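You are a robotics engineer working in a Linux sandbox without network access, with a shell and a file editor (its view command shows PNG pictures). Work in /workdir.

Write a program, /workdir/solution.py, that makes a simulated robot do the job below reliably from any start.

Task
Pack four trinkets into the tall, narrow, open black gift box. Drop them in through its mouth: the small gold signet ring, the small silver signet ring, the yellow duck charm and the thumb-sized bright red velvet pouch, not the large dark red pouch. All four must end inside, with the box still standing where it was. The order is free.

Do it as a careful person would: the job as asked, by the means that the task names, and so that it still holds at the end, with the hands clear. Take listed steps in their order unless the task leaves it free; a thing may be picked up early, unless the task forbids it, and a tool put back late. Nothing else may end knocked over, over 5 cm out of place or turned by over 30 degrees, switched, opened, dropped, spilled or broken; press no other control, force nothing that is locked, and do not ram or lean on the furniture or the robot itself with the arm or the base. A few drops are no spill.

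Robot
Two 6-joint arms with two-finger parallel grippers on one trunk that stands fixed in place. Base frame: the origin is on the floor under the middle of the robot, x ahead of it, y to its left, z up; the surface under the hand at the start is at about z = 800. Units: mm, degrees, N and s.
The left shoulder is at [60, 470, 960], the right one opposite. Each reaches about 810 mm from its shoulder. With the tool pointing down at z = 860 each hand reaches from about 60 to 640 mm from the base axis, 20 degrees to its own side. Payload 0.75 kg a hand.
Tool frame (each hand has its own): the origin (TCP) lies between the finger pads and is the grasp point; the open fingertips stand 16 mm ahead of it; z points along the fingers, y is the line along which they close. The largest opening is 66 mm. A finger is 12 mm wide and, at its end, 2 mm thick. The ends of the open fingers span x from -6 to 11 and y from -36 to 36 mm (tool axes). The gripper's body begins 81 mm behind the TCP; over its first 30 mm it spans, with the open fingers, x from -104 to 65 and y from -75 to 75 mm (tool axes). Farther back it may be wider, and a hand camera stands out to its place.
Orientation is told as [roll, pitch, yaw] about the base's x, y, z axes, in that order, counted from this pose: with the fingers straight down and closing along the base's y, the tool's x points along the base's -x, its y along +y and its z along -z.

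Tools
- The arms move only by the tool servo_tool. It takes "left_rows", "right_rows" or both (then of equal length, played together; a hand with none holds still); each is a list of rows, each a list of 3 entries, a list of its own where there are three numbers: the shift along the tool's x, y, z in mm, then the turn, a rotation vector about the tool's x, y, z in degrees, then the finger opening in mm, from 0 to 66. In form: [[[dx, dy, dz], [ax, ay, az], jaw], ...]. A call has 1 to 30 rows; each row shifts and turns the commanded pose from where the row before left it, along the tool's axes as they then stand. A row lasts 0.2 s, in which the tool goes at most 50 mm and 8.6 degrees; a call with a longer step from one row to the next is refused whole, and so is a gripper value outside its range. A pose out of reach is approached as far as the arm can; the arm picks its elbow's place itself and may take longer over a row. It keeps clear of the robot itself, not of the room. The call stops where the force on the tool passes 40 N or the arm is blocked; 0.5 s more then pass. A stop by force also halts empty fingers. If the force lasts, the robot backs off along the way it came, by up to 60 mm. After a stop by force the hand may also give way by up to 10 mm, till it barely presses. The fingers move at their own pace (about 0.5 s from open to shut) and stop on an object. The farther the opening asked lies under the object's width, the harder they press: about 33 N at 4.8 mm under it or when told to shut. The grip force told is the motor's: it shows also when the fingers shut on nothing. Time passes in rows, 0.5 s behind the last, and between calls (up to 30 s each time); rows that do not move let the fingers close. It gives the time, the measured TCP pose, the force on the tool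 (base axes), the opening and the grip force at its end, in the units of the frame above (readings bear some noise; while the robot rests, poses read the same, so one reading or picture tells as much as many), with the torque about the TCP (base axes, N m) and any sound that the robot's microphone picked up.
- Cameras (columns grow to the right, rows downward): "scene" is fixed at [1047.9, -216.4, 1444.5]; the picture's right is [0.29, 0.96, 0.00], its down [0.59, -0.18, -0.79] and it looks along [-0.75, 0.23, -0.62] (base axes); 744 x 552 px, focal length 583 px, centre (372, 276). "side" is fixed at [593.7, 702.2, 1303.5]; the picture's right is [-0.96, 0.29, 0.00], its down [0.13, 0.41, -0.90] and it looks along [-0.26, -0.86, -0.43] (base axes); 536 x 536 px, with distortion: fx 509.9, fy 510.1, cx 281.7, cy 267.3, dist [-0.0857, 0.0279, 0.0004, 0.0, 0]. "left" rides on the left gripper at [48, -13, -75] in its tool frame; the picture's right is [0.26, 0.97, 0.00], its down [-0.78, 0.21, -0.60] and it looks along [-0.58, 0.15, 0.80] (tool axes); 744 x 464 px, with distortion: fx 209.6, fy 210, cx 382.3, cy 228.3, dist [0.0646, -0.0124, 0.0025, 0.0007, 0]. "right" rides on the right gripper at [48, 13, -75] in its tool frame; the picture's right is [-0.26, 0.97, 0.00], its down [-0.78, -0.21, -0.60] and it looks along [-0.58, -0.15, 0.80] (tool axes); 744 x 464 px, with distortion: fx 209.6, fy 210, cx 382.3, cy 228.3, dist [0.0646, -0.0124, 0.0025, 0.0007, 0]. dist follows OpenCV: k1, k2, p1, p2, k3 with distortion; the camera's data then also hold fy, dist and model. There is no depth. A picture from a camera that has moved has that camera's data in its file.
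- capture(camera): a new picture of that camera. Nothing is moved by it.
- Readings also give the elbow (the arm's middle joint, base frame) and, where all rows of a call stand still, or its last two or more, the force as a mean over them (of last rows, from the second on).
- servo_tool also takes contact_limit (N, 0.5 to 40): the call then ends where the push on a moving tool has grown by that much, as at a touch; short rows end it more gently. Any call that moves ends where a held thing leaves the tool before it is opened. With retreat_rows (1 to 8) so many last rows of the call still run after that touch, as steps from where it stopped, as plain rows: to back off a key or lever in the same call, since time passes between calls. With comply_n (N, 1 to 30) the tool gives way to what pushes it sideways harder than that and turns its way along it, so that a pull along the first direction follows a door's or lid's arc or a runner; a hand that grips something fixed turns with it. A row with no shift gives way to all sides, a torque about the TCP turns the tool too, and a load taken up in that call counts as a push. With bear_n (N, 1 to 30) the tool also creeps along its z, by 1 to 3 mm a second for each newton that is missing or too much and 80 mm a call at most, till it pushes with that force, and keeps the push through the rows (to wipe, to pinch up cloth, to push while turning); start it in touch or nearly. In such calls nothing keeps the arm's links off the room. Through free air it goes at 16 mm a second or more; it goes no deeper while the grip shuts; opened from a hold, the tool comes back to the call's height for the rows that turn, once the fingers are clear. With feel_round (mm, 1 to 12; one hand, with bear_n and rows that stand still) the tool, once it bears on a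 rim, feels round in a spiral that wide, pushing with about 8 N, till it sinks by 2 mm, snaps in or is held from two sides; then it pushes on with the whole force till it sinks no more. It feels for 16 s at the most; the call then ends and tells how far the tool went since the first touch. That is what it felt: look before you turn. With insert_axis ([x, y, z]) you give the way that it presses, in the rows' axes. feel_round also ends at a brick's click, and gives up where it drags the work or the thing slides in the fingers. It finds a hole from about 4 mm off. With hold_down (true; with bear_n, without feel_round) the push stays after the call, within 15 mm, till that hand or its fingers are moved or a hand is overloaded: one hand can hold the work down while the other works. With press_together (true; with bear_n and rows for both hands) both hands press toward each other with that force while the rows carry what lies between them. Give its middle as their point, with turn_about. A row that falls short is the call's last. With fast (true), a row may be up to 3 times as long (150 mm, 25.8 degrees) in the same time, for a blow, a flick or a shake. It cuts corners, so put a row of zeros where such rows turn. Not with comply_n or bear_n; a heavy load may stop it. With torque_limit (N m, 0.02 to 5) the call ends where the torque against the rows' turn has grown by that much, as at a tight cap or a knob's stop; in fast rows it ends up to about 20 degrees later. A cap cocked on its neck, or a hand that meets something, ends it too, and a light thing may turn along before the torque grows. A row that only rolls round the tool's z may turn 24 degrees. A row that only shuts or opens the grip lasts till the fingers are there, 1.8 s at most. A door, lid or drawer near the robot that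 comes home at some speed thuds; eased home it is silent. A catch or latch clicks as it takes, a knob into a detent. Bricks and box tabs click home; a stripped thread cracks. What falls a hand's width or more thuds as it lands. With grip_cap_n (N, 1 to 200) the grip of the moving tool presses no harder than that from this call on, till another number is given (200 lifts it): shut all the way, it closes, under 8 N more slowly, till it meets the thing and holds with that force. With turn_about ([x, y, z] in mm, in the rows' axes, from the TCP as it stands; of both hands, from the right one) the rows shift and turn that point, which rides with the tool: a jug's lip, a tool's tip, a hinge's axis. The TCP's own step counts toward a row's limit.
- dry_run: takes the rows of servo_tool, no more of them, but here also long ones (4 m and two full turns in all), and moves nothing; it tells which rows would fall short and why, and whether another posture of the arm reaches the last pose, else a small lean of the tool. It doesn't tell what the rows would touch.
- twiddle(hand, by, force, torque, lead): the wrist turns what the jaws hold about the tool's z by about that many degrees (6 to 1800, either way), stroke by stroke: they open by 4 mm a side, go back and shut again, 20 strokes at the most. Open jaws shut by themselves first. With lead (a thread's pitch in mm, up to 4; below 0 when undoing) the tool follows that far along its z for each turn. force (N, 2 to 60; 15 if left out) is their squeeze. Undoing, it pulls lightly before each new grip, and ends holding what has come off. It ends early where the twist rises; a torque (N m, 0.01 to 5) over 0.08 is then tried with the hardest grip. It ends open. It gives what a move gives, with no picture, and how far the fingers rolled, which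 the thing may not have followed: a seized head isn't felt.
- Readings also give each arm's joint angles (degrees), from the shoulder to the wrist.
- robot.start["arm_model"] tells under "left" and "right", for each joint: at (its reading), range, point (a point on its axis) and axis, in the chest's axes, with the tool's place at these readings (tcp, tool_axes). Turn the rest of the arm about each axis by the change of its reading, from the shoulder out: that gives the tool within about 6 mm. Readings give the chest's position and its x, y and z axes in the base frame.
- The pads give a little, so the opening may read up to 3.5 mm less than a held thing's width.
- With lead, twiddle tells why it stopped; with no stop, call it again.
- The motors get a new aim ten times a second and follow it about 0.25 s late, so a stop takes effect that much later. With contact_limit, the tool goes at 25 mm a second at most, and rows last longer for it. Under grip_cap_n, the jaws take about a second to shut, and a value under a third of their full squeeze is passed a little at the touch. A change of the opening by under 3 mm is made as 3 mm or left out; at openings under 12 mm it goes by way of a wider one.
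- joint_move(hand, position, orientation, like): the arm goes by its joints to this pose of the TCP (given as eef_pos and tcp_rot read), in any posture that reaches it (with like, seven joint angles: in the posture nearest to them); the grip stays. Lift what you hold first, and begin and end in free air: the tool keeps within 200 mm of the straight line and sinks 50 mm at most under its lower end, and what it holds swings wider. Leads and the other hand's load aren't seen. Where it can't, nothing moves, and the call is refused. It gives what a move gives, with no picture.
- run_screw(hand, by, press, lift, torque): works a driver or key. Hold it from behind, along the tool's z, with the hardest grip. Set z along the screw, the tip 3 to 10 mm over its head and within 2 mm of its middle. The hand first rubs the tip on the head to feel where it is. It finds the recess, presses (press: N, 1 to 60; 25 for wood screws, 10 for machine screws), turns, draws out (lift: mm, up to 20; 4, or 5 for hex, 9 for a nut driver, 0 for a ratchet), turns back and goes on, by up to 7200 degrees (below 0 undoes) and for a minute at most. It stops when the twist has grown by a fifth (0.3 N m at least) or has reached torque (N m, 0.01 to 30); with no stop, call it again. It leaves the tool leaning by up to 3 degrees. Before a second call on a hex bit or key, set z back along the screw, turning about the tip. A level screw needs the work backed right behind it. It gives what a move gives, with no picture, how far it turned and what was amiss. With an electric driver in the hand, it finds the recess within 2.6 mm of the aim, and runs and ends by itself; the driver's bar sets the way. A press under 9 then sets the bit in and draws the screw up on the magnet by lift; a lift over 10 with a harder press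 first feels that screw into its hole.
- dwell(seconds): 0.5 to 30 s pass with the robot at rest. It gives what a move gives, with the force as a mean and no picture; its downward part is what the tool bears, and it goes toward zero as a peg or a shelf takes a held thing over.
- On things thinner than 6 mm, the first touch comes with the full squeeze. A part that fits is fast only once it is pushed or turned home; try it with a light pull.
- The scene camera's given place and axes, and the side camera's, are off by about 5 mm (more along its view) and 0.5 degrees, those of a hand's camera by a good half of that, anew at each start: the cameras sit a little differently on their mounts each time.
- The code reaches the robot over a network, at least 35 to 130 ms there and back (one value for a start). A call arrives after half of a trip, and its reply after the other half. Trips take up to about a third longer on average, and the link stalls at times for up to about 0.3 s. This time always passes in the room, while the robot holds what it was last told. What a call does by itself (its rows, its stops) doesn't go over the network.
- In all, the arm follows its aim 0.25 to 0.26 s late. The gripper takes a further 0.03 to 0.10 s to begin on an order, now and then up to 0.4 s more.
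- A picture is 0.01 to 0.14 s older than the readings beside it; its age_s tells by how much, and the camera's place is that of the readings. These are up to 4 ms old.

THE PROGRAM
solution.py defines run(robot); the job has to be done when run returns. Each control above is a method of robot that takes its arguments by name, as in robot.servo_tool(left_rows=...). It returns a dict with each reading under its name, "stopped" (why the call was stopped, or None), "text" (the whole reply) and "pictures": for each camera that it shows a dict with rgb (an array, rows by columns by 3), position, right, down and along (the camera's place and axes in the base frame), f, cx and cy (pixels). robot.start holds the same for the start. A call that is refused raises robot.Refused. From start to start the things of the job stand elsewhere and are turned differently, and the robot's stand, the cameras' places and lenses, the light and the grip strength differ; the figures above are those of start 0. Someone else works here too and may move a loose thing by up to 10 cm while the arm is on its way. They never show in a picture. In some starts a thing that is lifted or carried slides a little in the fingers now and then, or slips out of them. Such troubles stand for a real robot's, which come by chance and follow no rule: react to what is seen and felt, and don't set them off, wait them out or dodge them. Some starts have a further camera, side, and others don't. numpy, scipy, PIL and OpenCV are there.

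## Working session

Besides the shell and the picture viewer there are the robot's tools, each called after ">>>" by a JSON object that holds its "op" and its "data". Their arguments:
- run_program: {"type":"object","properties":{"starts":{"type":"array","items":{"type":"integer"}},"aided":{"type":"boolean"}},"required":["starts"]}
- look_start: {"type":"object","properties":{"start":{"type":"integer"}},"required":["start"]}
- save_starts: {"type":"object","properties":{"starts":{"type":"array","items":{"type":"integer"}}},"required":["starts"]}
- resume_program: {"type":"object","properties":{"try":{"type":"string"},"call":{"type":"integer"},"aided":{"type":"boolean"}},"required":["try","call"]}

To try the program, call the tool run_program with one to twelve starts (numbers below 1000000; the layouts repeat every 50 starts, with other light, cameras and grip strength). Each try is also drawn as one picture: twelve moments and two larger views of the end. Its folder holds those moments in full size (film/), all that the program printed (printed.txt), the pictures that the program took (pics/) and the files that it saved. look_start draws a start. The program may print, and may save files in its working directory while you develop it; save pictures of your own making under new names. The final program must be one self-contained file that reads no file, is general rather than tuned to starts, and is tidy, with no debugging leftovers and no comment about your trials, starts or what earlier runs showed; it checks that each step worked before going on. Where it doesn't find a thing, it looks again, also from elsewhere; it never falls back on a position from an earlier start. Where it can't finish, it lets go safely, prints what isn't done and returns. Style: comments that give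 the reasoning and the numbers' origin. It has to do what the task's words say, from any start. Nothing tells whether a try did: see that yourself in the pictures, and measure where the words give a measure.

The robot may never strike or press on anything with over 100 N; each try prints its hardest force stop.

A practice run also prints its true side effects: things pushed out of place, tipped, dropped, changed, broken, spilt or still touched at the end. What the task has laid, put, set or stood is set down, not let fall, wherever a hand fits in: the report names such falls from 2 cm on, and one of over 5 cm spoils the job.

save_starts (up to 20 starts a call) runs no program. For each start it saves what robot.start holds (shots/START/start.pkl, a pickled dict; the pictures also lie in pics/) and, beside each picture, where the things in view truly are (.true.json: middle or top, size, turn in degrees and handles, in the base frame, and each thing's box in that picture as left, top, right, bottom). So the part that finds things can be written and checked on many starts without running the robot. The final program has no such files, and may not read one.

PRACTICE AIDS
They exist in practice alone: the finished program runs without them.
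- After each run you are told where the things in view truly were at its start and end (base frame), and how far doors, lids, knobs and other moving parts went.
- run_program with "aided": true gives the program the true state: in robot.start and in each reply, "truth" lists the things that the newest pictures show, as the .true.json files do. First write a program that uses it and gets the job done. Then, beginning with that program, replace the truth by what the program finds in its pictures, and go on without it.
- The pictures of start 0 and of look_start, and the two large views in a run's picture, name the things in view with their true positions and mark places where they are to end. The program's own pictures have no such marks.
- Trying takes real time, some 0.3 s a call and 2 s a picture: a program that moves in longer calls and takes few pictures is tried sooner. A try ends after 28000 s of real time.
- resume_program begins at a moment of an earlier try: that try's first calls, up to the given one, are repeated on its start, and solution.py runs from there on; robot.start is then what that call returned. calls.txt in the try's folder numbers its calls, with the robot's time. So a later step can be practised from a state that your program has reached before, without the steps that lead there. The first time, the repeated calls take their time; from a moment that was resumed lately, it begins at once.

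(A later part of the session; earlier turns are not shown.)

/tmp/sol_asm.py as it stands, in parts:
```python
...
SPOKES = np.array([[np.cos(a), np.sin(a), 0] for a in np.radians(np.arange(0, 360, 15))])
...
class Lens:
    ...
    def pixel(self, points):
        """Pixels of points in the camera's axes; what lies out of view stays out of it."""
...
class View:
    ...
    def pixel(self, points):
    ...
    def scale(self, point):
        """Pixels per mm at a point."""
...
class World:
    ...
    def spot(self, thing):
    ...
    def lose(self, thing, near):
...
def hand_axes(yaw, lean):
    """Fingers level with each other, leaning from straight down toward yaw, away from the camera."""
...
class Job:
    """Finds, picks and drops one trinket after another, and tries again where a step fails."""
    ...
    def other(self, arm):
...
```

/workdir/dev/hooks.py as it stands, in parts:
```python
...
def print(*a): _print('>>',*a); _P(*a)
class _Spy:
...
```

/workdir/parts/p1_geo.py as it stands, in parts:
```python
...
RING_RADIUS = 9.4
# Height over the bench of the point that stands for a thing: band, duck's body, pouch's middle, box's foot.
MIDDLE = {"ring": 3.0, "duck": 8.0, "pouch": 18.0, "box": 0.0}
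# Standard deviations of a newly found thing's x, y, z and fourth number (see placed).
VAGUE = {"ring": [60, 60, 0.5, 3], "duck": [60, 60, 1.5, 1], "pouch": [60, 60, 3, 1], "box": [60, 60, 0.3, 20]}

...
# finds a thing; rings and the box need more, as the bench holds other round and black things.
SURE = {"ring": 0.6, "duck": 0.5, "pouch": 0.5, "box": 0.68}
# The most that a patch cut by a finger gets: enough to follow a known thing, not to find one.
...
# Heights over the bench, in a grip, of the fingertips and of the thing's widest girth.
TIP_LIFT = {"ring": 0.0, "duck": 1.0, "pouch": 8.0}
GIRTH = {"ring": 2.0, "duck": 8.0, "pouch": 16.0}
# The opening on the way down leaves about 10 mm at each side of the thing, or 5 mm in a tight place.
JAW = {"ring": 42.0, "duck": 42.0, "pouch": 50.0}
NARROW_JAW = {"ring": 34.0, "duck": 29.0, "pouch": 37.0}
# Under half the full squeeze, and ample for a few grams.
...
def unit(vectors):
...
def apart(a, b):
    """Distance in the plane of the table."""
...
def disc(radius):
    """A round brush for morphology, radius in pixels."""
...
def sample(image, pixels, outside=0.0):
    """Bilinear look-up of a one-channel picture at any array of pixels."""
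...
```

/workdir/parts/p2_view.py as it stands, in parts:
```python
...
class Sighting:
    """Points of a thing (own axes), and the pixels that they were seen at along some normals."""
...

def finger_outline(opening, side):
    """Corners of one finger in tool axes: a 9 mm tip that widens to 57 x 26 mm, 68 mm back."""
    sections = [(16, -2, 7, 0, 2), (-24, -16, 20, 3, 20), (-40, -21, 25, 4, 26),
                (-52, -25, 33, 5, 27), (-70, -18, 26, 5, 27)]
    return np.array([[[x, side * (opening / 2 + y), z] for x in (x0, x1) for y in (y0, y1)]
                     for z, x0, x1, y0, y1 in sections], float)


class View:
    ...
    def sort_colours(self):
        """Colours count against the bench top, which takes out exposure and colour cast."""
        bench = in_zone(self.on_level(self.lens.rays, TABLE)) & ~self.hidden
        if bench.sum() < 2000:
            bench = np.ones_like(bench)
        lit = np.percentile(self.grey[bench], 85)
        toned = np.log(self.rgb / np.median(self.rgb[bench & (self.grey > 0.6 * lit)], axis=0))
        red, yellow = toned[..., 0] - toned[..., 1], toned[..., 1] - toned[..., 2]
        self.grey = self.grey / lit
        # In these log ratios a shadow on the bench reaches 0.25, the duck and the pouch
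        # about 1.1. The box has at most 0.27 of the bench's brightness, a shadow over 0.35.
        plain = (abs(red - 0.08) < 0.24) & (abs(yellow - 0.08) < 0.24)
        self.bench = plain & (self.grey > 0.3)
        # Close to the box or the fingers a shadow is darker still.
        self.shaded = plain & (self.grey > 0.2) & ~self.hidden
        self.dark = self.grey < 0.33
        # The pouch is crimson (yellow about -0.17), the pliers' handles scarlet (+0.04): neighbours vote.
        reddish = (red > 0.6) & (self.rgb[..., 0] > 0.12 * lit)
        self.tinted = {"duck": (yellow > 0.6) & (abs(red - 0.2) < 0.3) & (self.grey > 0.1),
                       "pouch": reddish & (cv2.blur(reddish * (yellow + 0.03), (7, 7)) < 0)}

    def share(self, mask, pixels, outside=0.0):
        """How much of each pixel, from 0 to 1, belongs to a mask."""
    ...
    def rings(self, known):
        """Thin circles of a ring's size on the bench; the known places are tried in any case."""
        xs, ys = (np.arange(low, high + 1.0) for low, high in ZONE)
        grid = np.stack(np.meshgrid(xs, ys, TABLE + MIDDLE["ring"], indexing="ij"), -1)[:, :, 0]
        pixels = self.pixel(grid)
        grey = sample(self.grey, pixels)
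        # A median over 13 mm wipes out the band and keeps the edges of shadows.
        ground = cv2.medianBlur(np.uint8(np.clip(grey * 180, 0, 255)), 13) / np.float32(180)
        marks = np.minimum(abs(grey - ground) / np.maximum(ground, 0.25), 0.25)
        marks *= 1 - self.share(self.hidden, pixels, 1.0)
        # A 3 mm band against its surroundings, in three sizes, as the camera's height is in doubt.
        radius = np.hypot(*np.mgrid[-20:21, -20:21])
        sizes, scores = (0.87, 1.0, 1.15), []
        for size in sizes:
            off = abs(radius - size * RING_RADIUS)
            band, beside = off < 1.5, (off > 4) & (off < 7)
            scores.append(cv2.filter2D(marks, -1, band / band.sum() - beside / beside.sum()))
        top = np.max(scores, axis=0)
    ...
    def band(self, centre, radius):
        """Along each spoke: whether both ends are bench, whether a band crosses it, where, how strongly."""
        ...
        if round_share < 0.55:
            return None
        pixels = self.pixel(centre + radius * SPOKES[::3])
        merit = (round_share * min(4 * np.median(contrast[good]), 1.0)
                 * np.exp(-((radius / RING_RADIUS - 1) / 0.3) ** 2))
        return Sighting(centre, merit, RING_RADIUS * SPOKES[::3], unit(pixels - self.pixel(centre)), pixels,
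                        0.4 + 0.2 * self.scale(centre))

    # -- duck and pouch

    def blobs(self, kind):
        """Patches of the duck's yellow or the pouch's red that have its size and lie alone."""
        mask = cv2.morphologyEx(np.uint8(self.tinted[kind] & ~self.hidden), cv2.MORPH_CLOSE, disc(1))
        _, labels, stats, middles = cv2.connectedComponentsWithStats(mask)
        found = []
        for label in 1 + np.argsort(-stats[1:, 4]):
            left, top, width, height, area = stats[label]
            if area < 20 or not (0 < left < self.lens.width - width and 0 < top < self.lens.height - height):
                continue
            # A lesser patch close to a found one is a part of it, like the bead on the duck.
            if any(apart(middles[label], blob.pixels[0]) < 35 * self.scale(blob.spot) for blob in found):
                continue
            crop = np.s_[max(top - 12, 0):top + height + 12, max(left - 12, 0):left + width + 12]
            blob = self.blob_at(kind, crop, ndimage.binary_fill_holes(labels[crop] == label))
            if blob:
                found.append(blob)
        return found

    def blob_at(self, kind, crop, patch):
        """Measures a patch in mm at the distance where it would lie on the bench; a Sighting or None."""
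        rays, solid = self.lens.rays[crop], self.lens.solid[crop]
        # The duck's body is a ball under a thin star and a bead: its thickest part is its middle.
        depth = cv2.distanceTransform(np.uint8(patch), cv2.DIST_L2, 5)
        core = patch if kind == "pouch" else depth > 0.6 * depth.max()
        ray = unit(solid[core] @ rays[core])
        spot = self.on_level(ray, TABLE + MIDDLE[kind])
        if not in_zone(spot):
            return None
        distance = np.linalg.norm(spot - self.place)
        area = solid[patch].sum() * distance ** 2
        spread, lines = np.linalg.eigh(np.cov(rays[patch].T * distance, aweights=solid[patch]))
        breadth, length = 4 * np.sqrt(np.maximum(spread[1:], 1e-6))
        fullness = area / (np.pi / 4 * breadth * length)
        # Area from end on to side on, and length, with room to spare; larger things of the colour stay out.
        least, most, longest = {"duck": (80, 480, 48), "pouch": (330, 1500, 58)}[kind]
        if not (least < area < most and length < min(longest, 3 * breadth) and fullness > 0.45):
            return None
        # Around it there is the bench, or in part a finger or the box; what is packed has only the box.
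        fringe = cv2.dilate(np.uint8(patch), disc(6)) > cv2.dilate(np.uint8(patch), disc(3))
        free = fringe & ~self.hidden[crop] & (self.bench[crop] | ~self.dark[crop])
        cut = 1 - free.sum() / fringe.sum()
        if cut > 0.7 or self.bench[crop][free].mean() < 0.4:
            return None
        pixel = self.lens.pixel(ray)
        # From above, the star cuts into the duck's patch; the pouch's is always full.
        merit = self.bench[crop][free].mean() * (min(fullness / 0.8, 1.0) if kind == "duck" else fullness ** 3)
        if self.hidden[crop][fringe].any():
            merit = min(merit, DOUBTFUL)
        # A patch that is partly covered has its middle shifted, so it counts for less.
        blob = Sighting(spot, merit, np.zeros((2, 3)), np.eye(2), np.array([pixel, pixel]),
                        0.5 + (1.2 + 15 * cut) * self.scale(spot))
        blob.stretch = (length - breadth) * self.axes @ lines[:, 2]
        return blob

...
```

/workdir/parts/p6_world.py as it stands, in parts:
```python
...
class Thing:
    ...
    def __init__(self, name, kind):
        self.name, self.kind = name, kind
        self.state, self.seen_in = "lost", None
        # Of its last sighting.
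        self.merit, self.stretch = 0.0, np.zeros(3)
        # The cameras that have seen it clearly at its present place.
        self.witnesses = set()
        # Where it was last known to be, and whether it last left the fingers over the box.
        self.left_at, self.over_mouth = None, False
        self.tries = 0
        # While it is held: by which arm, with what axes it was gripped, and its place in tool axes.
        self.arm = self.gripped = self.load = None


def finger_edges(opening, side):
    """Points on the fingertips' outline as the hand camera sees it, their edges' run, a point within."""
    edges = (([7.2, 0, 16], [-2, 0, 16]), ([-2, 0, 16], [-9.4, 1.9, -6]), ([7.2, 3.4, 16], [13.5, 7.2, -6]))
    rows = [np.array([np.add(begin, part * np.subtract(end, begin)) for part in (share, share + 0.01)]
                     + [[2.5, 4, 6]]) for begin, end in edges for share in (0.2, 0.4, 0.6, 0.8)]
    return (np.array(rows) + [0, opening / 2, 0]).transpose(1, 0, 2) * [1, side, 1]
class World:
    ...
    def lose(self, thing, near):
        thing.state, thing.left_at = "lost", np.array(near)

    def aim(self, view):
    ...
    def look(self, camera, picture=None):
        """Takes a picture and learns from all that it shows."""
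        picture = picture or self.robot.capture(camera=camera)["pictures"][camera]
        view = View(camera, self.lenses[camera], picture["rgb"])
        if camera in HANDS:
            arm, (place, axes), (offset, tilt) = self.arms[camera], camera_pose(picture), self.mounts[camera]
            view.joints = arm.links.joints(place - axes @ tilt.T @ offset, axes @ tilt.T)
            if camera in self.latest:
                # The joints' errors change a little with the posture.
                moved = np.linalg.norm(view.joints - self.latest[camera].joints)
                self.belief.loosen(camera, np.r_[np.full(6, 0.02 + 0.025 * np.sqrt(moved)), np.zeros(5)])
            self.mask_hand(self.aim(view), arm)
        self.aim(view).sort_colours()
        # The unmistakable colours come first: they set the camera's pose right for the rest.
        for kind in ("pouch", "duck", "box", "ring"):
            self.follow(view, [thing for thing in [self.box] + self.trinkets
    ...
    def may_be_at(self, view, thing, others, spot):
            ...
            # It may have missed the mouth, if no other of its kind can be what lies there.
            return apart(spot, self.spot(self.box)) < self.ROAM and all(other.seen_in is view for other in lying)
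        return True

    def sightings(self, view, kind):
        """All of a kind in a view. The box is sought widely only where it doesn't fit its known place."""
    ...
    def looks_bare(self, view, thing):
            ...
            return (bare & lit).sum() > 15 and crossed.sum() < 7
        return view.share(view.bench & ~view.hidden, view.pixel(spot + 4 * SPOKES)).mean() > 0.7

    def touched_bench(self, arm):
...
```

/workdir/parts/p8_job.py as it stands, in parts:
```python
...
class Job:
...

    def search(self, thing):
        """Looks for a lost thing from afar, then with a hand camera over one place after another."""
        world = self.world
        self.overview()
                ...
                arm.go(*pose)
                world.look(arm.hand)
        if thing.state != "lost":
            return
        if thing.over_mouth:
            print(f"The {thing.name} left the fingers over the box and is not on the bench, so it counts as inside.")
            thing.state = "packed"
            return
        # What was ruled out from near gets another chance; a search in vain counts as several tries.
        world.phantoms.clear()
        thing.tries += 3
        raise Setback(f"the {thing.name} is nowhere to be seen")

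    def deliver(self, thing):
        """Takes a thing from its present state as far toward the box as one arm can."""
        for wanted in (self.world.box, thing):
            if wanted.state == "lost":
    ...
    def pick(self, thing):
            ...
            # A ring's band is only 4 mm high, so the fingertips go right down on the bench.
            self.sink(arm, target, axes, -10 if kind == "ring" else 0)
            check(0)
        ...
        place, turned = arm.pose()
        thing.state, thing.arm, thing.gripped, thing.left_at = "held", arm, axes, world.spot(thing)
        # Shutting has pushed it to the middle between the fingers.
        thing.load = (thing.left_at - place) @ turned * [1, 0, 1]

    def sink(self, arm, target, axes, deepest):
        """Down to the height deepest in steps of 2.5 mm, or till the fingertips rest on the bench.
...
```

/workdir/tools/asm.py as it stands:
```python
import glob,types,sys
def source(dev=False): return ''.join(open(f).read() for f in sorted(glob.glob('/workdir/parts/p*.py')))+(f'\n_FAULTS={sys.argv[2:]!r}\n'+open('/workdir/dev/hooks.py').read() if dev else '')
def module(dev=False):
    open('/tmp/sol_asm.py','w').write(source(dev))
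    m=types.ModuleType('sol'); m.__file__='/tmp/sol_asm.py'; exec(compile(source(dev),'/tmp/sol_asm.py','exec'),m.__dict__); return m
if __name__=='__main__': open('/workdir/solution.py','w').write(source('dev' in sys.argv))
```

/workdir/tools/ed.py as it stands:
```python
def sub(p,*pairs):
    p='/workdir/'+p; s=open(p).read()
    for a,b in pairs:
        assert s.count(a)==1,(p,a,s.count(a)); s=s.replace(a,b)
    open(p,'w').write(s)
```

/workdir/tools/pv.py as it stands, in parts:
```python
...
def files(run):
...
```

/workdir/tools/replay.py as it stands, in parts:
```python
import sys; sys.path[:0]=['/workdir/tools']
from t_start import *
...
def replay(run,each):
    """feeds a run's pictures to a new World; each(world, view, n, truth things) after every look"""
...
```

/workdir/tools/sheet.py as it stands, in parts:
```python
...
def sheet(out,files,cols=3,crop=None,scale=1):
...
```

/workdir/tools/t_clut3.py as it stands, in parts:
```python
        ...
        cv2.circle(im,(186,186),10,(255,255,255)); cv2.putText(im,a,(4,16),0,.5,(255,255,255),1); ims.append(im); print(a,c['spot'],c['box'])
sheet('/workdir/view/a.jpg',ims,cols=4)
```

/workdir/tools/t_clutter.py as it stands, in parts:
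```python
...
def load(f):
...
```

```bash
cd /workdir; cat > tools/t_up.py <<'E'
import sys; sys.path[:0]=['/workdir/tools']
from replay import *
from sheet import sheet
ims=[]; P=np.array([360.,178,810])
def each(w,v,n,tr):
    if n<70: return
    px=v.pixel(P); sc=v.scale(P)
    if not(20<px[0]<v.lens.width-20 and 20<px[1]<v.lens.height-20) or sc<0.55 or v.hidden[int(px[1]),int(px[0])]: return
    im=cv2.imread(F[n]); r=int(40*sc); M=np.float32([[80/r,0,80-px[0]*80/r],[0,80/r,80-px[1]*80/r]])
    c=cv2.warpAffine(im,M,(160,160),flags=cv2.INTER_CUBIC); cv2.putText(c,f'{n} {v.camera} {sc:.1f}',(2,12),0,.45,(0,160,0),1); ims.append(c)
F=pv.files('/workdir/runs/020_start276'); replay('/workdir/runs/020_start276',each); print(len(ims)); sheet('/workdir/view/a.jpg',ims[:24],cols=8)
E
python3 tools/t_up.py; python3 - <<'E'
import pickle,glob,collections
# every resting pose of a ring seen outside the box after it has left the fingers
for f in sorted(glob.glob('/workdir/runs/0[012]*/log.pkl')):
    try: st,L,EV=pickle.load(open(f,'rb'))
    except Exception: continue
    seen=set()
    for name,k,e in L:
        T=e.get('truth') or []; b=[t for t in T if t['name']=='tall gift box']
        for t in T:
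            if t['name']=='signet ring' and t['tilt']>20 and t['centre'][2]<815 and b and max(abs(t['centre'][0]-b[0]['centre'][0]),abs(t['centre'][1]-b[0]['centre'][1]))>36 and name=='capture': seen.add((tuple(t['centre']),t['tilt']))
    if seen: print(f.split('/')[-2],sorted(seen)[:4])
E
```

```text
28
011_start81 [((313.0, 41.0, 802.0), 172)]
014_start102 [((362.0, -25.0, 802.0), 172)]
014_start105 [((414.0, -27.0, 802.0), 172)]
014_start111 [((367.0, -42.0, 802.0), 172), ((386.0, 130.0, 802.0), 172)]
014_start133 [((379.0, 26.0, 802.0), 172)]
015_start10028 [((311.0, -115.0, 802.0), 172)]
018_start144 [((525.0, -33.0, 802.0), 172)]
019_start226 [((361.0, 200.0, 802.0), 172)]
019_start242 [((407.0, -99.0, 802.0), 172)]
019_start243 [((469.0, -68.0, 802.0), 172)]
020_start276 [((360.0, 178.0, 810.0), 90)]
```

View /workdir/view/a.jpg

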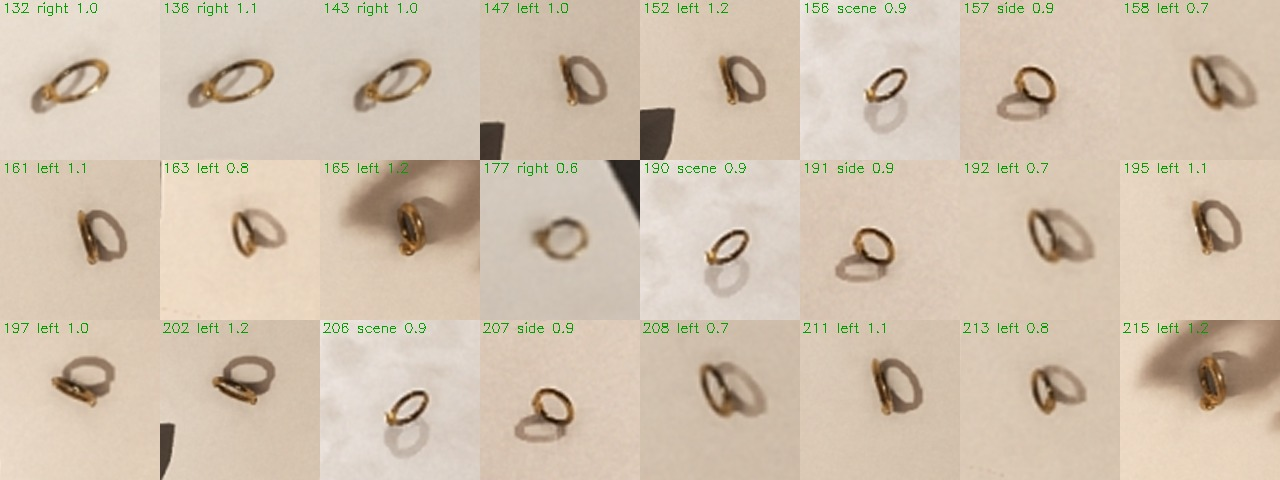

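```bash
cd /workdir; cp -r parts parts_bak3; python3 - <<'E'
import sys; sys.path.insert(0,'tools')
from ed import sub
sub('parts/p1_geo.py',
('''# Height over the bench of the point that stands for a thing: band, duck's body, pouch's middle, box's foot.
MIDDLE = {"ring": 3.0, "duck": 8.0, "pouch": 18.0, "box": 0.0}
''','''# Height over the bench of the point that stands for a thing: band, duck's body, pouch's middle, box's foot.
# A "hoop" is a ring that stands on its edge; it is seen as one with its shadow, so at half its middle's height.
MIDDLE = {"ring": 3.0, "hoop": 6.0, "duck": 8.0, "pouch": 18.0, "box": 0.0}
'''),
('''VAGUE = {"ring": [60, 60, 0.5, 3], "duck": [60, 60, 1.5, 1], "pouch": [60, 60, 3, 1], "box": [60, 60, 0.3, 20]}''',
'''VAGUE = {"ring": [60, 60, 0.5, 3], "hoop": [60, 60, 3, 1], "duck": [60, 60, 1.5, 1], "pouch": [60, 60, 3, 1],
         "box": [60, 60, 0.3, 20]}'''),
('SURE = {"ring": 0.6, ','SURE = {"ring": 0.6, "hoop": 0.8, '),
('TIP_LIFT = {"ring": 0.0, ','TIP_LIFT = {"ring": 0.0, "hoop": 0.0, '),
('GIRTH = {"ring": 2.0, ','GIRTH = {"ring": 2.0, "hoop": 6.0, '),
('\nJAW = {"ring": 42.0, ','\nJAW = {"ring": 42.0, "hoop": 50.0, '),
('NARROW_JAW = {"ring": 34.0, ','NARROW_JAW = {"ring": 34.0, "hoop": 40.0, '))
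sub('parts/p2_view.py',
('''        self.tinted = {"duck": (yellow > 0.6) & (abs(red - 0.2) < 0.3) & (self.grey > 0.1),
                       "pouch": reddish & (cv2.blur(reddish * (yellow + 0.03), (7, 7)) < 0)}
''','''        self.marked = {"duck": (yellow > 0.6) & (abs(red - 0.2) < 0.3) & (self.grey > 0.1),
                       "pouch": reddish & (cv2.blur(reddish * (yellow + 0.03), (7, 7)) < 0),
                       "hoop": cv2.morphologyEx(np.uint8(thin_lines(self.grey, 21) > 0.15), cv2.MORPH_CLOSE,
                                                disc(3)) > 0}
'''),
('''def finger_outline(''','''def thin_lines(grey, window):
    """Contrast against a median over so many pixels, which wipes out thin lines and keeps broad edges."""
    ground = cv2.medianBlur(np.uint8(np.clip(grey * 180, 0, 255)), window) / np.float32(180)
    return abs(grey - ground) / np.maximum(ground, 0.25)


def finger_outline('''),
('''        grey = sample(self.grey, pixels)
        # A median over 13 mm wipes out the band and keeps the edges of shadows.
        ground = cv2.medianBlur(np.uint8(np.clip(grey * 180, 0, 255)), 13) / np.float32(180)
        marks = np.minimum(abs(grey - ground) / np.maximum(ground, 0.25), 0.25)
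''','''        # The map has 1 mm cells, so the window is four times as wide as the band.
        marks = np.minimum(thin_lines(sample(self.grey, pixels), 13), 0.25)
'''),
('    # -- duck and pouch\n','    # -- duck, pouch and hoop\n'),
('''"""Patches of the duck's yellow or the pouch's red that have its size and lie alone."""''',
 '''"""Patches of the duck's yellow, the pouch's red or a hoop's lines that have its size and lie alone."""'''),
('np.uint8(self.tinted[kind] & ~self.hidden)','np.uint8(self.marked[kind] & ~self.hidden)'),
('core = patch if kind == "pouch" else depth > 0.6 * depth.max()','core = depth > 0.6 * depth.max() if kind == "duck" else patch'),
('{"duck": (80, 480, 48), "pouch": (330, 1500, 58)}[kind]','{"duck": (80, 480, 48), "pouch": (330, 1500, 58), "hoop": (120, 750, 48)}[kind]'),
('''        # From above, the star cuts into the duck's patch; the pouch's is always full.
        merit = self.bench[crop][free].mean() * (min(fullness / 0.8, 1.0) if kind == "duck" else fullness ** 3)
''','''        # From above, the star cuts into the duck's patch; the pouch's is always full. A hoop has no
        # colour or shape to go by, so it must have nothing but plain bench around it.
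        merit = self.bench[crop][free].mean() * {"duck": min(fullness / 0.8, 1.0), "pouch": fullness ** 3,
                                                 "hoop": 1 - 5 * self.marked[kind][crop][fringe].mean() - cut}[kind]
'''))
E
grep -n tinted parts/* tools/*.py | cut -c1-100
cat > tools/t_hoop.py <<'E'
import sys; sys.path[:0]=['/workdir/tools']
from replay import *
from sheet import sheet
import os
ims=[]; hits=[]; NV=[0]
def each(w,v,n,tr):
    NV[0]+=1
    for t in tr:
        if t['name']=='signet ring': known[(round(t['centre'][0]/8),round(t['centre'][1]/8))]=t['centre']
        elif t['name']!='tall gift box': other.append(t['centre'])
    for b in v.blobs('hoop'):
        if b.merit<0.56 or v.scale(b.spot)<0.5 or S.unit(v.place-b.spot)[2]<0.34: continue
        d=min([S.apart(b.spot,c) for c in known.values()]+[999])
        if d<25:
            hits.append(d)
            if 'v' in sys.argv and n>70: c=min(known.values(),key=lambda c:S.apart(b.spot,c)); print(n,v.camera,'%.2f'%b.merit,b.spot[:2]-c[:2])
        elif min([S.apart(b.spot,c) for c in other]+[999])>30 and n in F:
            print('false',run[-12:],n,v.camera,'%.2f'%b.merit,b.spot[:2].round(),'box %.0f'%S.apart(b.spot,w.spot(w.box)),flush=True)
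            px=v.pixel(b.spot); r=int(40*v.scale(b.spot)); M=np.float32([[60/r,0,60-px[0]*60/r],[0,60/r,60-px[1]*60/r]])
            c=cv2.warpAffine(cv2.imread(F[n]),M,(120,120),flags=cv2.INTER_CUBIC); cv2.putText(c,f'{run[-3:]}:{n} {b.merit:.2f}',(2,12),0,.4,(0,160,0),1); ims.append(c)
for run in [a for a in sys.argv[1:] if a!='v']:
    known={}; other=[]; F=pv.files(run); replay(run,each)
print(NV[0],'views;',len(hits),'hits on rings, error',np.percentile(hits,[50,90,100]),len(ims),'false')
if ims: sheet('/workdir/view/a.jpg',ims[:40],cols=10)
E
python3 tools/t_hoop.py runs/020_start276 v
```

```text
tools/t_appr.py:19:                        if kind!='ring': CROPS.append(g(np.uint8(np.dstack([v.ben
tools/t_red2.py:12:    if a>60: out.append((round((v.tinted['pouch']&d&~v.hidden).sum()/a,2),tag,v.c
false 020_start276 5 scene 0.76 [724. -81.] box 304
false 020_start276 5 scene 0.66 [404. -93.] box 100
false 020_start276 5 scene 0.66 [357. -63.] box 101
false 020_start276 6 side 0.60 [ 597. -287.] box 333
false 020_start276 8 right 0.59 [ 532. -410.] box 423
false 020_start276 23 right 1.00 [ 568. -246.] box 281
false 020_start276 44 right 1.00 [ 712. -228.] box 360
false 020_start276 44 right 0.58 [517.  32.] box 89
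false 020_start276 73 left 0.82 [668. 347.] box 417
false 020_start276 73 left 0.99 [674. 287.] box 372
false 020_start276 86 left 0.67 [660.  36.] box 228
false 020_start276 106 left 0.59 [471. -74.] box 84
false 020_start276 115 right 1.00 [726. -47.] box 294
132 right 1.00 [3.7 2.3]
143 right 1.00 [ 4.1 -0. ]
false 020_start276 143 right 1.00 [ 723. -231.] box 370
147 left 1.00 [6.9 6.3]
152 left 1.00 [6.7 6.2]
156 scene 0.98 [-1.3 -0.4]
false 020_start276 156 scene 0.71 [688. -89.] box 269
false 020_start276 156 scene 0.77 [728. -83.] box 305
false 020_start276 156 scene 0.66 [407. -95.] box 101
false 020_start276 156 scene 0.65 [359. -65.] box 101
157 side 1.00 [4.3 4.1]
false 020_start276 157 side 0.62 [ 603. -291.] box 338
158 left 1.00 [6.8 2.2]
161 left 1.00 [5.7 6.1]
false 020_start276 161 left 1.00 [511.  59.] box 95
163 left 1.00 [2.  4.6]
165 left 0.99 [-0.5  4.4]
false 020_start276 165 left 0.67 [568. -45.] box 141
false 020_start276 169 left 0.91 [662. 291.] box 366
false 020_start276 177 right 0.61 [516. 116.] box 139
false 020_start276 177 right 1.00 [338.   3.] box 97
false 020_start276 177 right 0.60 [576.  76.] box 158
false 020_start276 179 right 0.73 [592.  26.] box 159
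false 020_start276 179 right 0.66 [665. -22.] box 232
false 020_start276 179 right 0.86 [525.  16.] box 92
false 020_start276 179 right 0.61 [601. -28.] box 169
false 020_start276 179 right 0.59 [667.  39.] box 235
190 scene 1.00 [-0.2  0.9]
false 020_start276 190 scene 0.79 [729. -82.] box 306
false 020_start276 190 scene 0.69 [687. -89.] box 269
false 020_start276 190 scene 0.66 [406. -94.] box 100
false 020_start276 190 scene 0.65 [359. -64.] box 100
191 side 1.00 [4.7 5.1]
false 020_start276 191 side 0.62 [ 601. -292.] box 338
192 left 1.00 [4.1 2.9]
195 left 1.00 [0.4 5.9]
false 020_start276 195 left 1.00 [508.  62.] box 94
197 left 1.00 [1.1 5.6]
false 020_start276 197 left 0.61 [ 476. -141.] box 150
202 left 1.00 [1.2 6.2]
206 scene 0.98 [-0.5  1. ]
false 020_start276 206 scene 0.62 [688. -90.] box 269
false 020_start276 206 scene 0.77 [728. -83.] box 305
false 020_start276 206 scene 0.65 [407. -93.] box 100
false 020_start276 206 scene 0.66 [359. -64.] box 101
207 side 1.00 [5.1 5.4]
false 020_start276 207 side 0.62 [ 600. -289.] box 335
208 left 1.00 [0.6 1.2]
211 left 1.00 [0.5 6. ]
false 020_start276 211 left 0.75 [577. 359.] box 383
false 020_start276 211 left 0.66 [554. 324.] box 343
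false 020_start276 211 left 1.00 [509.  61.] box 94
213 left 1.00 [0.1 5.6]
false 020_start276 213 left 1.00 [486.  77.] box 90
215 left 0.99 [-2.5  4.7]
false 020_start276 215 left 0.66 [569. -43.] box 142
false 020_start276 227 right 0.64 [514. 115.] box 137
false 020_start276 227 right 1.00 [340.   6.] box 96
false 020_start276 229 right 0.73 [590.  26.] box 156
false 020_start276 229 right 0.96 [518.  21.] box 85
false 020_start276 229 right 0.64 [666. -21.] box 232
false 020_start276 229 right 0.66 [677.  39.] box 244
false 020_start276 229 right 0.59 [602. -28.] box 170
240 scene 1.00 [0.4 1.8]
false 020_start276 240 scene 0.75 [730. -82.] box 307
false 020_start276 240 scene 0.70 [688. -89.] box 269
false 020_start276 240 scene 0.65 [407. -93.] box 100
false 020_start276 240 scene 0.66 [359. -63.] box 101
false 020_start276 240 scene 0.67 [ 533. -408.] box 422
241 side 1.00 [5.5 5.9]
false 020_start276 241 side 1.00 [513.  61.] box 98
false 020_start276 241 side 0.56 [ 600. -288.] box 335
242 left 1.00 [2.4 4.9]
87 views; 47 hits on rings, error [5.3 8.2 9.7] 61 false
```

View /workdir/view/a.jpg

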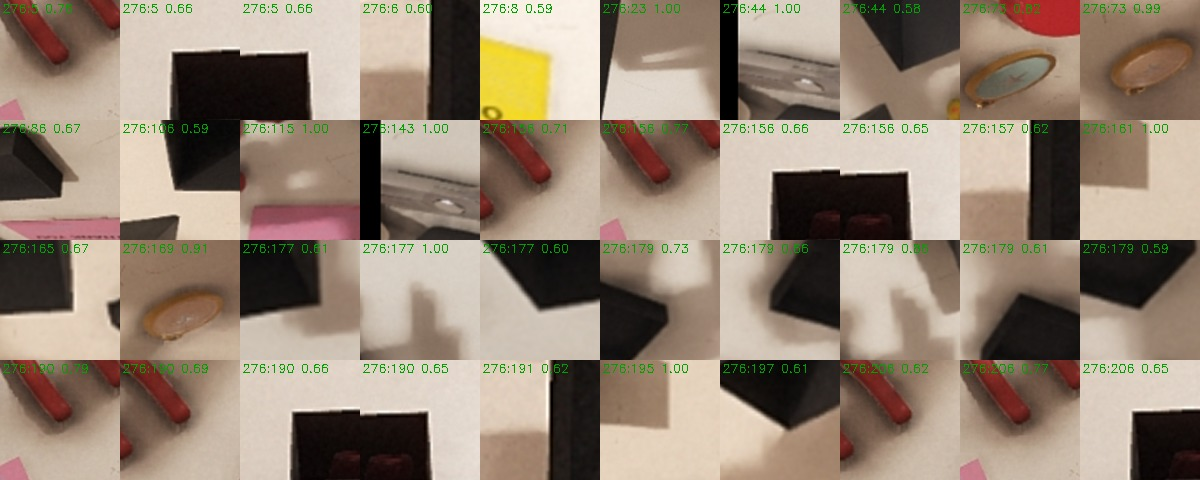

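```bash
cd /workdir; python3 - <<'E'
import sys; sys.path.insert(0,'tools')
from ed import sub
sub('parts/p2_view.py',
('''        # From above, the star cuts into the duck's patch; the pouch's is always full. A hoop has no
        # colour or shape to go by, so it must have nothing but plain bench around it.
        merit = self.bench[crop][free].mean() * {"duck": min(fullness / 0.8, 1.0), "pouch": fullness ** 3,
                                                 "hoop": 1 - 5 * self.marked[kind][crop][fringe].mean() - cut}[kind]
''','''        # From above, the star cuts into the duck's patch; the pouch's is always full. A hoop is darker
        # than the bench, which is evenly lit all round it, unlike at the corner of a thing or a shadow.
        low, high = np.percentile(self.grey[crop][fringe & ~self.hidden[crop]], [3, 97])
        merit = self.bench[crop][free].mean() * {"duck": min(fullness / 0.8, 1.0), "pouch": fullness ** 3,
                                                 "hoop": low / high * (self.grey[crop][patch].mean() < low)}[kind]
'''))
sub('parts/p1_geo.py',('"hoop": 0.8, ','"hoop": 0.85, '))
E
sed -i 's/b.merit<0.56/b.merit<0.78/' tools/t_hoop.py
python3 tools/t_hoop.py runs/020_start276 v | awk '{printf "%s | ",$0} END{print ""}' | cut -c1-1800
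(python3 tools/t_hoop.py runs/019_start2{00,07,12,14,17,18} > /tmp/h1.txt &  python3 tools/t_hoop.py runs/015_start{1001,2003,3006,4009,5012,6014} > /tmp/h2.txt; wait); cat /tmp/h1.txt /tmp/h2.txt | cut -c1-90 | awk '/views/ || $5>=0.85' | tail -40
```

```text
132 right 0.93 [3.7 2.3] | 143 right 0.94 [ 4.1 -0. ] | 147 left 0.95 [6.9 6.3] | 152 left 0.95 [6.7 6.2] | 156 scene 0.82 [-1.3 -0.4] | 157 side 0.95 [4.3 4.1] | 158 left 0.96 [6.8 2.2] | 161 left 0.96 [5.7 6.1] | 163 left 0.96 [2.  4.6] | 190 scene 0.83 [-0.2  0.9] | 191 side 0.95 [4.7 5.1] | 192 left 0.96 [4.1 2.9] | 195 left 0.96 [0.4 5.9] | 197 left 0.94 [1.1 5.6] | 202 left 0.95 [1.2 6.2] | 206 scene 0.82 [-0.5  1. ] | 207 side 0.95 [5.1 5.4] | 208 left 0.96 [0.6 1.2] | 211 left 0.95 [0.5 6. ] | 213 left 0.97 [0.1 5.6] | 240 scene 0.83 [0.4 1.8] | 241 side 0.95 [5.5 5.9] | 242 left 0.94 [2.4 4.9] | 87 views; 39 hits on rings, error [5.  8.1 9.7] 0 false | 
301 views; 84 hits on rings, error [3.8 5.4 8.2] 0 false
308 views; 87 hits on rings, error [ 4.   8.1 11.6] 3 false
```

```bash
cd /workdir; python3 - <<'E'
import sys; sys.path.insert(0,'tools')
from ed import sub
sub('parts/p2_view.py',
('''        # A patch that is partly covered has its middle shifted, so it counts for less.
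        blob = Sighting(spot, merit, np.zeros((2, 3)), np.eye(2), np.array([pixel, pixel]),
                        0.5 + (1.2 + 15 * cut) * self.scale(spot))
''','''        # Being partly covered shifts a patch's middle, and so does a hoop's shadow: those count for less.
        blob = Sighting(spot, merit, np.zeros((2, 3)), np.eye(2), np.array([pixel, pixel]),
                        0.5 + ((4.0 if kind == "hoop" else 1.2) + 15 * cut) * self.scale(spot))
'''),
('''        least, most, longest = {"duck": (80, 480, 48), "pouch": (330, 1500, 58), "hoop": (120, 750, 48)}[kind]''',
 '''        least, most, longest = {"duck": (80, 480, 48), "pouch": (330, 1500, 58), "hoop": (100, 750, 48)}[kind]'''))
sub('parts/p6_world.py',
('''        self.name, self.kind = name, kind
        self.state, self.seen_in = "lost", None
''','''        self.name, self.own_kind, self.on_edge = name, kind, False
        self.state, self.seen_in = "lost", None
'''),
('''        self.arm = self.gripped = self.load = None

''','''        self.arm = self.gripped = self.load = None

    @property
    def kind(self):
        """What it is sought and gripped as."""
        return "hoop" if self.on_edge else self.own_kind

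'''),
('''        thing.state, thing.left_at = "lost", np.array(near)
''','''        thing.state, thing.left_at, thing.on_edge = "lost", np.array(near), False
'''),
('for kind in ("pouch", "duck", "box", "ring"):','for kind in ("pouch", "duck", "box", "ring", "hoop"):'),
('''            return apart(spot, self.spot(self.box)) < self.ROAM and all(other.seen_in is view for other in lying)
        return True
''','''            return apart(spot, self.spot(self.box)) < self.ROAM and all(other.seen_in is view for other in lying)
        # Other small things could pass for a hoop, so it has to be within a bounce of where the ring was lost.
        return not thing.on_edge or apart(spot, thing.left_at) < 200
'''),
('''        return view.share(view.bench & ~view.hidden, view.pixel(spot + 4 * SPOKES)).mean() > 0.7
''','''        if thing.kind == "hoop":
            # Its middle is a hole, so the bench has to be unmarked a little farther out.
            unmarked = view.bench & ~view.hidden & ~view.marked["hoop"]
            return view.share(unmarked, view.pixel(spot + 8 * SPOKES)).mean() > 0.95
        return view.share(view.bench & ~view.hidden, view.pixel(spot + 4 * SPOKES)).mean() > 0.7
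'''))
sub('parts/p8_job.py',
('''    def search(self, thing):
        """Looks for a lost thing from afar, then with a hand camera over one place after another."""
''','''    def tour(self, thing):
        """Looks for a lost thing from afar, then with a hand camera over one place after another."""
'''),
('''                world.look(arm.hand)
        if thing.state != "lost":
            return
''','''                world.look(arm.hand)

    def search(self, thing):
        """Finds a lost thing, or settles what has become of it."""
        self.tour(thing)
        if thing.state == "lost" and thing.kind == "ring" and thing.left_at is not None:
            # A ring that has fallen may have come to stand on its edge.
            thing.on_edge = True
            try:
                self.tour(thing)
            finally:
                thing.on_edge = thing.state != "lost"
        if thing.state != "lost":
            return
'''),
('''        world.phantoms.clear()
        thing.tries += 3''','''        self.world.phantoms.clear()
        thing.tries += 3'''),
('''self.sink(arm, target, axes, -10 if kind == "ring" else 0)''','''self.sink(arm, target, axes, -10 if thing.own_kind == "ring" else 0)'''),
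('''        thing.state, thing.arm, thing.gripped, thing.left_at = "held", arm, axes, world.spot(thing)
''','''        thing.state, thing.arm, thing.gripped, thing.left_at = "held", arm, axes, world.spot(thing)
        thing.on_edge = False
'''))
E
python3 tools/asm.py dev; awk 'length>118' parts/*.py; sed -n 60,75p runs/020_start276/calls.txt | cut -c1-110
```

```text
60 101.3 s servo_tool
61 101.4 s capture
62 103.5 s servo_tool
63 105.1 s servo_tool
64 106.7 s servo_tool
65 108.3 s servo_tool
66 109.9 s servo_tool
67 110.0 s capture
68 113.9 s servo_tool
69 117.2 s servo_tool
70 119.0 s servo_tool
71 120.8 s servo_tool
72 124.6 s servo_tool
73 124.7 s capture
74 127.0 s servo_tool
75 128.8 s servo_tool
```

>>> {"op": "run_program", "data": {"starts": [276], "aided": true}}

```text
start 276: the program ran to its end; ended at 344 s after 210 calls; force stops 0; side effects: none; picture: runs/021_start276/film.png
truly, at the start (base frame, mm): signet ring middle [359.0, 181.0, 803.0], turned -67.0 degrees; tall gift box middle [434.0, 0.0, 838.0], turned 57.0 degrees; signet ring middle [445.0, -262.0, 803.0], turned 115.0 degrees; duck charm middle [534.0, 87.0, 817.0], turned 33.0 degrees; velvet bead pouch middle [641.0, -83.0, 818.0], turned -64.0 degrees; red jar lid middle [565.0, 290.0, 867.0], turned -90.0 degrees; wide shallow drawer middle [443.0, 11.0, 698.0], slid to 0.0 (shut 0.0, open 360.0); red bead jar middle [565.0, 290.0, 835.0], turned -90.0 degrees; tall gift box lid middle [630.0, 0.0, 808.0], turned -90.0 degrees; blue jar lid middle [565.0, 365.0, 867.0], turned -90.0 degrees
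truly, at the end (base frame, mm): tall gift box middle [434.0, 0.0, 838.0], turned 57.0 degrees; velvet bead pouch middle [437.0, -17.0, 817.0], turned 50.0 degrees; blue jar lid middle [565.0, 365.0, 867.0], turned -90.0 degrees; red jar lid middle [565.0, 290.0, 867.0], turned -90.0 degrees; white jar lid middle [565.0, 440.0, 867.0], turned -90.0 degrees; big satin scrunchie middle [350.0, -550.0, 815.0], turned -90.0 degrees; blue bead jar middle [565.0, 365.0, 835.0], turned -90.0 degrees; red bead jar middle [565.0, 290.0, 835.0], turned -90.0 degrees; white bead jar middle [565.0, 440.0, 835.0], turned -90.0 degrees; index card middle [565.0, -470.0, 801.0], turned -90.0 degrees; wing earring card middle [399.0, 604.0, 801.0], turned -90.0 degrees; bangle middle [570.0, 530.0, 803.0], turned -90.0 degrees; spray bottle trigger middle [753.0, 285.0, 1025.0], turned to -0.0 degrees (shut 0.0, open 20.0); small satin scrunchie middle [350.0, -680.0, 814.0], turned -90.0 degrees; resin pendant middle [680.0, 345.0, 803.0], turned 0.0 degrees; resin pendant middle [680.0, 290.0, 803.0], turned 0.0 degrees
truly, parts that move: wide shallow drawer slides from 0 (shut) to 360 (open) mm: 0 at the start, 0 to 0 on the way, 0 at the end; spray bottle trigger turns from 0 (shut) to 20 (open) degrees: -0 at the start, -0 to -0 on the way, -0 at the end; embosser lever turns from 0 (shut) to 45 (open) degrees: -0 at the start, -0 to -0 on the way, -0 at the end; tare key slides from 0 (shut) to 2 (open) mm: -0 at the start, -0 to -0 on the way, -0 at the end; counter plus key slides from 0 (shut) to 2 (open) mm: -0 at the start, -0 to -0 on the way, -0 at the end; counter zero key slides from 0 (shut) to 2 (open) mm: -0 at the start, -0 to -0 on the way, -0 at the end; right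 top drawer slides from 0 (shut) to 360 (open) mm: 0 at the start, 0 to 0 on the way, 0 at the end
Setback: the first ring is gone from its place
   !! 45 servo_tool stopped in row 10 (left hand): the held thing left the tool; the commanded pose is now the measured one ['stopped in row 10 (left hand): the held thing left the tool; the commanded pose is now the measured one']
Setback: the left arm stopped short: stopped in row 10 (left hand): the held thing left the tool; the commanded pose is now the measured one
Setback: the second ring slipped out of the fingers
All four trinkets are in the box.
```

```bash
cd /workdir; python3 - <<'E'
import pickle
st=pickle.load(open('runs/020_start276/log.pkl','rb'))[0]
am={h:{k:st['arm_model'][h][k] for k in('point','tcp')} for h in('left','right')}
import numpy as np
am={h:{k:np.array(v).tolist() for k,v in m.items()} for h,m in am.items()}
open('dev/hooks.py','a').write(f'''if 'edge' in _FAULTS:
    _init=_Spy.__init__; _jinit=Job.__init__
    def _init3(s,robot):
        _init(s,robot); pics={{}}
        for c in ('scene','side','left','right'): r=robot.capture(camera=c); pics[c]=r['pictures'][c]
        s.start=dict(r); s.start['pictures']=pics; s.start['arm_model']={am!r}
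        s.start['arm_model']={{h:{{k:np.array(v) for k,v in m.items()}} for h,m in s.start['arm_model'].items()}}
    def _jinit2(j,robot):
        _jinit(j,robot)
        for t in j.world.trinkets: t.state='packed'
        t=j.world.trinkets[1]; j.world.lose(t,[363,180,900]); t.tries=1
    _Spy.__init__=_init3; Job.__init__=_jinit2
    _YAW=[float(f[3:]) for f in _FAULTS if f.startswith('yaw')]
    if _YAW:
        _pg2=plan_grip
        def plan_grip(arm,kind,spot,box,clutter,across=None):
            y=hand_axes(_YAW[0],0)[:,1]
            return _pg2(arm,kind,spot,box,clutter,lambda axes:(100*(1-abs(axes[:,1]@y)) if kind=='hoop' else 0))
''')
E
python3 tools/asm.py dev edge; python3 tools/tr.py runs/020_start276 140 147 | cut -c1-110
```

```text
 look 140 right box[435.4 2. ]e2.5
 jaw 141 right 30.7 -> 31.1 0.1 at [434. 1.4 893.1] t 239.4
 go 142 right to [434.9 1.4 957.5] err [-0.8 0.2 -3.3] tip 136.7 q [52. 50. 42. -0. 68. 1.] op 31.1
 look 143 right box[435.4 2. ]e2.4 second[359.8 192.3]e14.3
 plan_grip left ring cost 0.0 yaw -40 lean -1 0.3s
 plan_drop left cost 0.7 yaw -50 lean 19
 plan_drop right cost 0.7 yaw 50 lean 19
 plan_grip right ring cost 4.2 yaw 65 lean 43 0.3s
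 plan_drop right cost 0.8 yaw 50 lean 23
 plan_drop left cost 0.8 yaw -50 lean 23
 go 146 left to [363. 189.6 966. ] err [ -2.5 0.7 -12.7] tip 137.2 q [-42. 26. 81. -3. 77. -2.] op 42.2
 look 147 left 
 plan_grip left ring cost 0.0 yaw -40 lean -1 0.3s
```

>>> {"op": "resume_program", "data": {"try": "020_start276", "call": 143, "aided": true}}

```text
start 276: the program crashed; ended at 242 s after 4 calls; force stops 0; side effects: none; picture: runs/022_start276/film.png
truly, at the start (base frame, mm): signet ring middle [359.0, 181.0, 803.0], turned -67.0 degrees; tall gift box middle [434.0, 0.0, 838.0], turned 57.0 degrees; signet ring middle [445.0, -262.0, 803.0], turned 115.0 degrees; duck charm middle [534.0, 87.0, 817.0], turned 33.0 degrees; velvet bead pouch middle [641.0, -83.0, 818.0], turned -64.0 degrees; red jar lid middle [565.0, 290.0, 867.0], turned -90.0 degrees; wide shallow drawer middle [443.0, 11.0, 698.0], slid to 0.0 (shut 0.0, open 360.0); red bead jar middle [565.0, 290.0, 835.0], turned -90.0 degrees; tall gift box lid middle [630.0, 0.0, 808.0], turned -90.0 degrees; blue jar lid middle [565.0, 365.0, 867.0], turned -90.0 degrees
truly, at the end (base frame, mm): signet ring middle [360.0, 178.0, 810.0], turned -8.0 degrees; tall gift box middle [434.0, 0.0, 838.0], turned 57.0 degrees; signet ring middle [435.0, 2.0, 807.0], turned 127.0 degrees; duck charm middle [446.0, 3.0, 811.0], turned 112.0 degrees; velvet bead pouch middle [422.0, -10.0, 835.0], turned -42.0 degrees; tall gift box lid middle [630.0, 0.0, 808.0], turned -90.0 degrees; wide shallow drawer middle [443.0, 11.0, 698.0], slid to 0.0 (shut 0.0, open 360.0); blue jar lid middle [565.0, 365.0, 867.0], turned -90.0 degrees; red jar lid middle [565.0, 290.0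, 867.0], turned -90.0 degrees; white jar lid middle [565.0, 440.0, 867.0], turned -90.0 degrees; red bead jar middle [565.0, 290.0, 835.0], turned -90.0 degrees; blue bead jar middle [565.0, 365.0, 835.0], turned -90.0 degrees; pliers middle [708.0, -172.0, 808.0], turned -82.0 degrees; white bead jar middle [565.0, 440.0, 835.0], turned -90.0 degrees; index card middle [795.0, -10.0, 801.0], turned -90.0 degrees; wing earring card middle [399.0, 604.0, 801.0], turned -90.0 degrees
truly, parts that move: wide shallow drawer slides from 0 (shut) to 360 (open) mm: 0 at the start, 0 to 0 on the way, 0 at the end; spray bottle trigger turns from 0 (shut) to 20 (open) degrees: -0 at the start, -0 to -0 on the way, -0 at the end; embosser lever turns from 0 (shut) to 45 (open) degrees: -0 at the start, -0 to -0 on the way, -0 at the end; tare key slides from 0 (shut) to 2 (open) mm: -0 at the start, -0 to -0 on the way, -0 at the end
Traceback (most recent call last):
  File "solution.py", line 1423, in run
    try: _run(_Spy(robot))
         ~~~~^^^^^^^^^^^^^
  File "solution.py", line 1360, in run
    job = Job(robot)
  File "solution.py", line 1459, in _jinit2
    _jinit(j,robot)
    ~~~~~~^^^^^^^^^
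  File "solution.py", line 1049, in __init__
    self.robot, self.world = robot, World(robot)
                                    ~~~~~^^^^^^^
  File "solution.py", line 693, in __init__
    self.arms = {hand: Arm(robot, hand, self.belief) for hand in HANDS}
                       ~~~^^^^^^^^^^^^^^^^^^^^^^^^^^
  File "solution.py", line 553, in __init__
    self.links = Linkage(robot.start, hand)
                 ~~~~~~~^^^^^^^^^^^^^^^^^^^
  File "solution.py", line 455, in __init__
    self.shoulder = start["chest position"] + points[1] @ np.array(start["chest axes"])
                    ~~~~~^^^^^^^^^^^^^^^^^^
KeyError: 'chest position'
```

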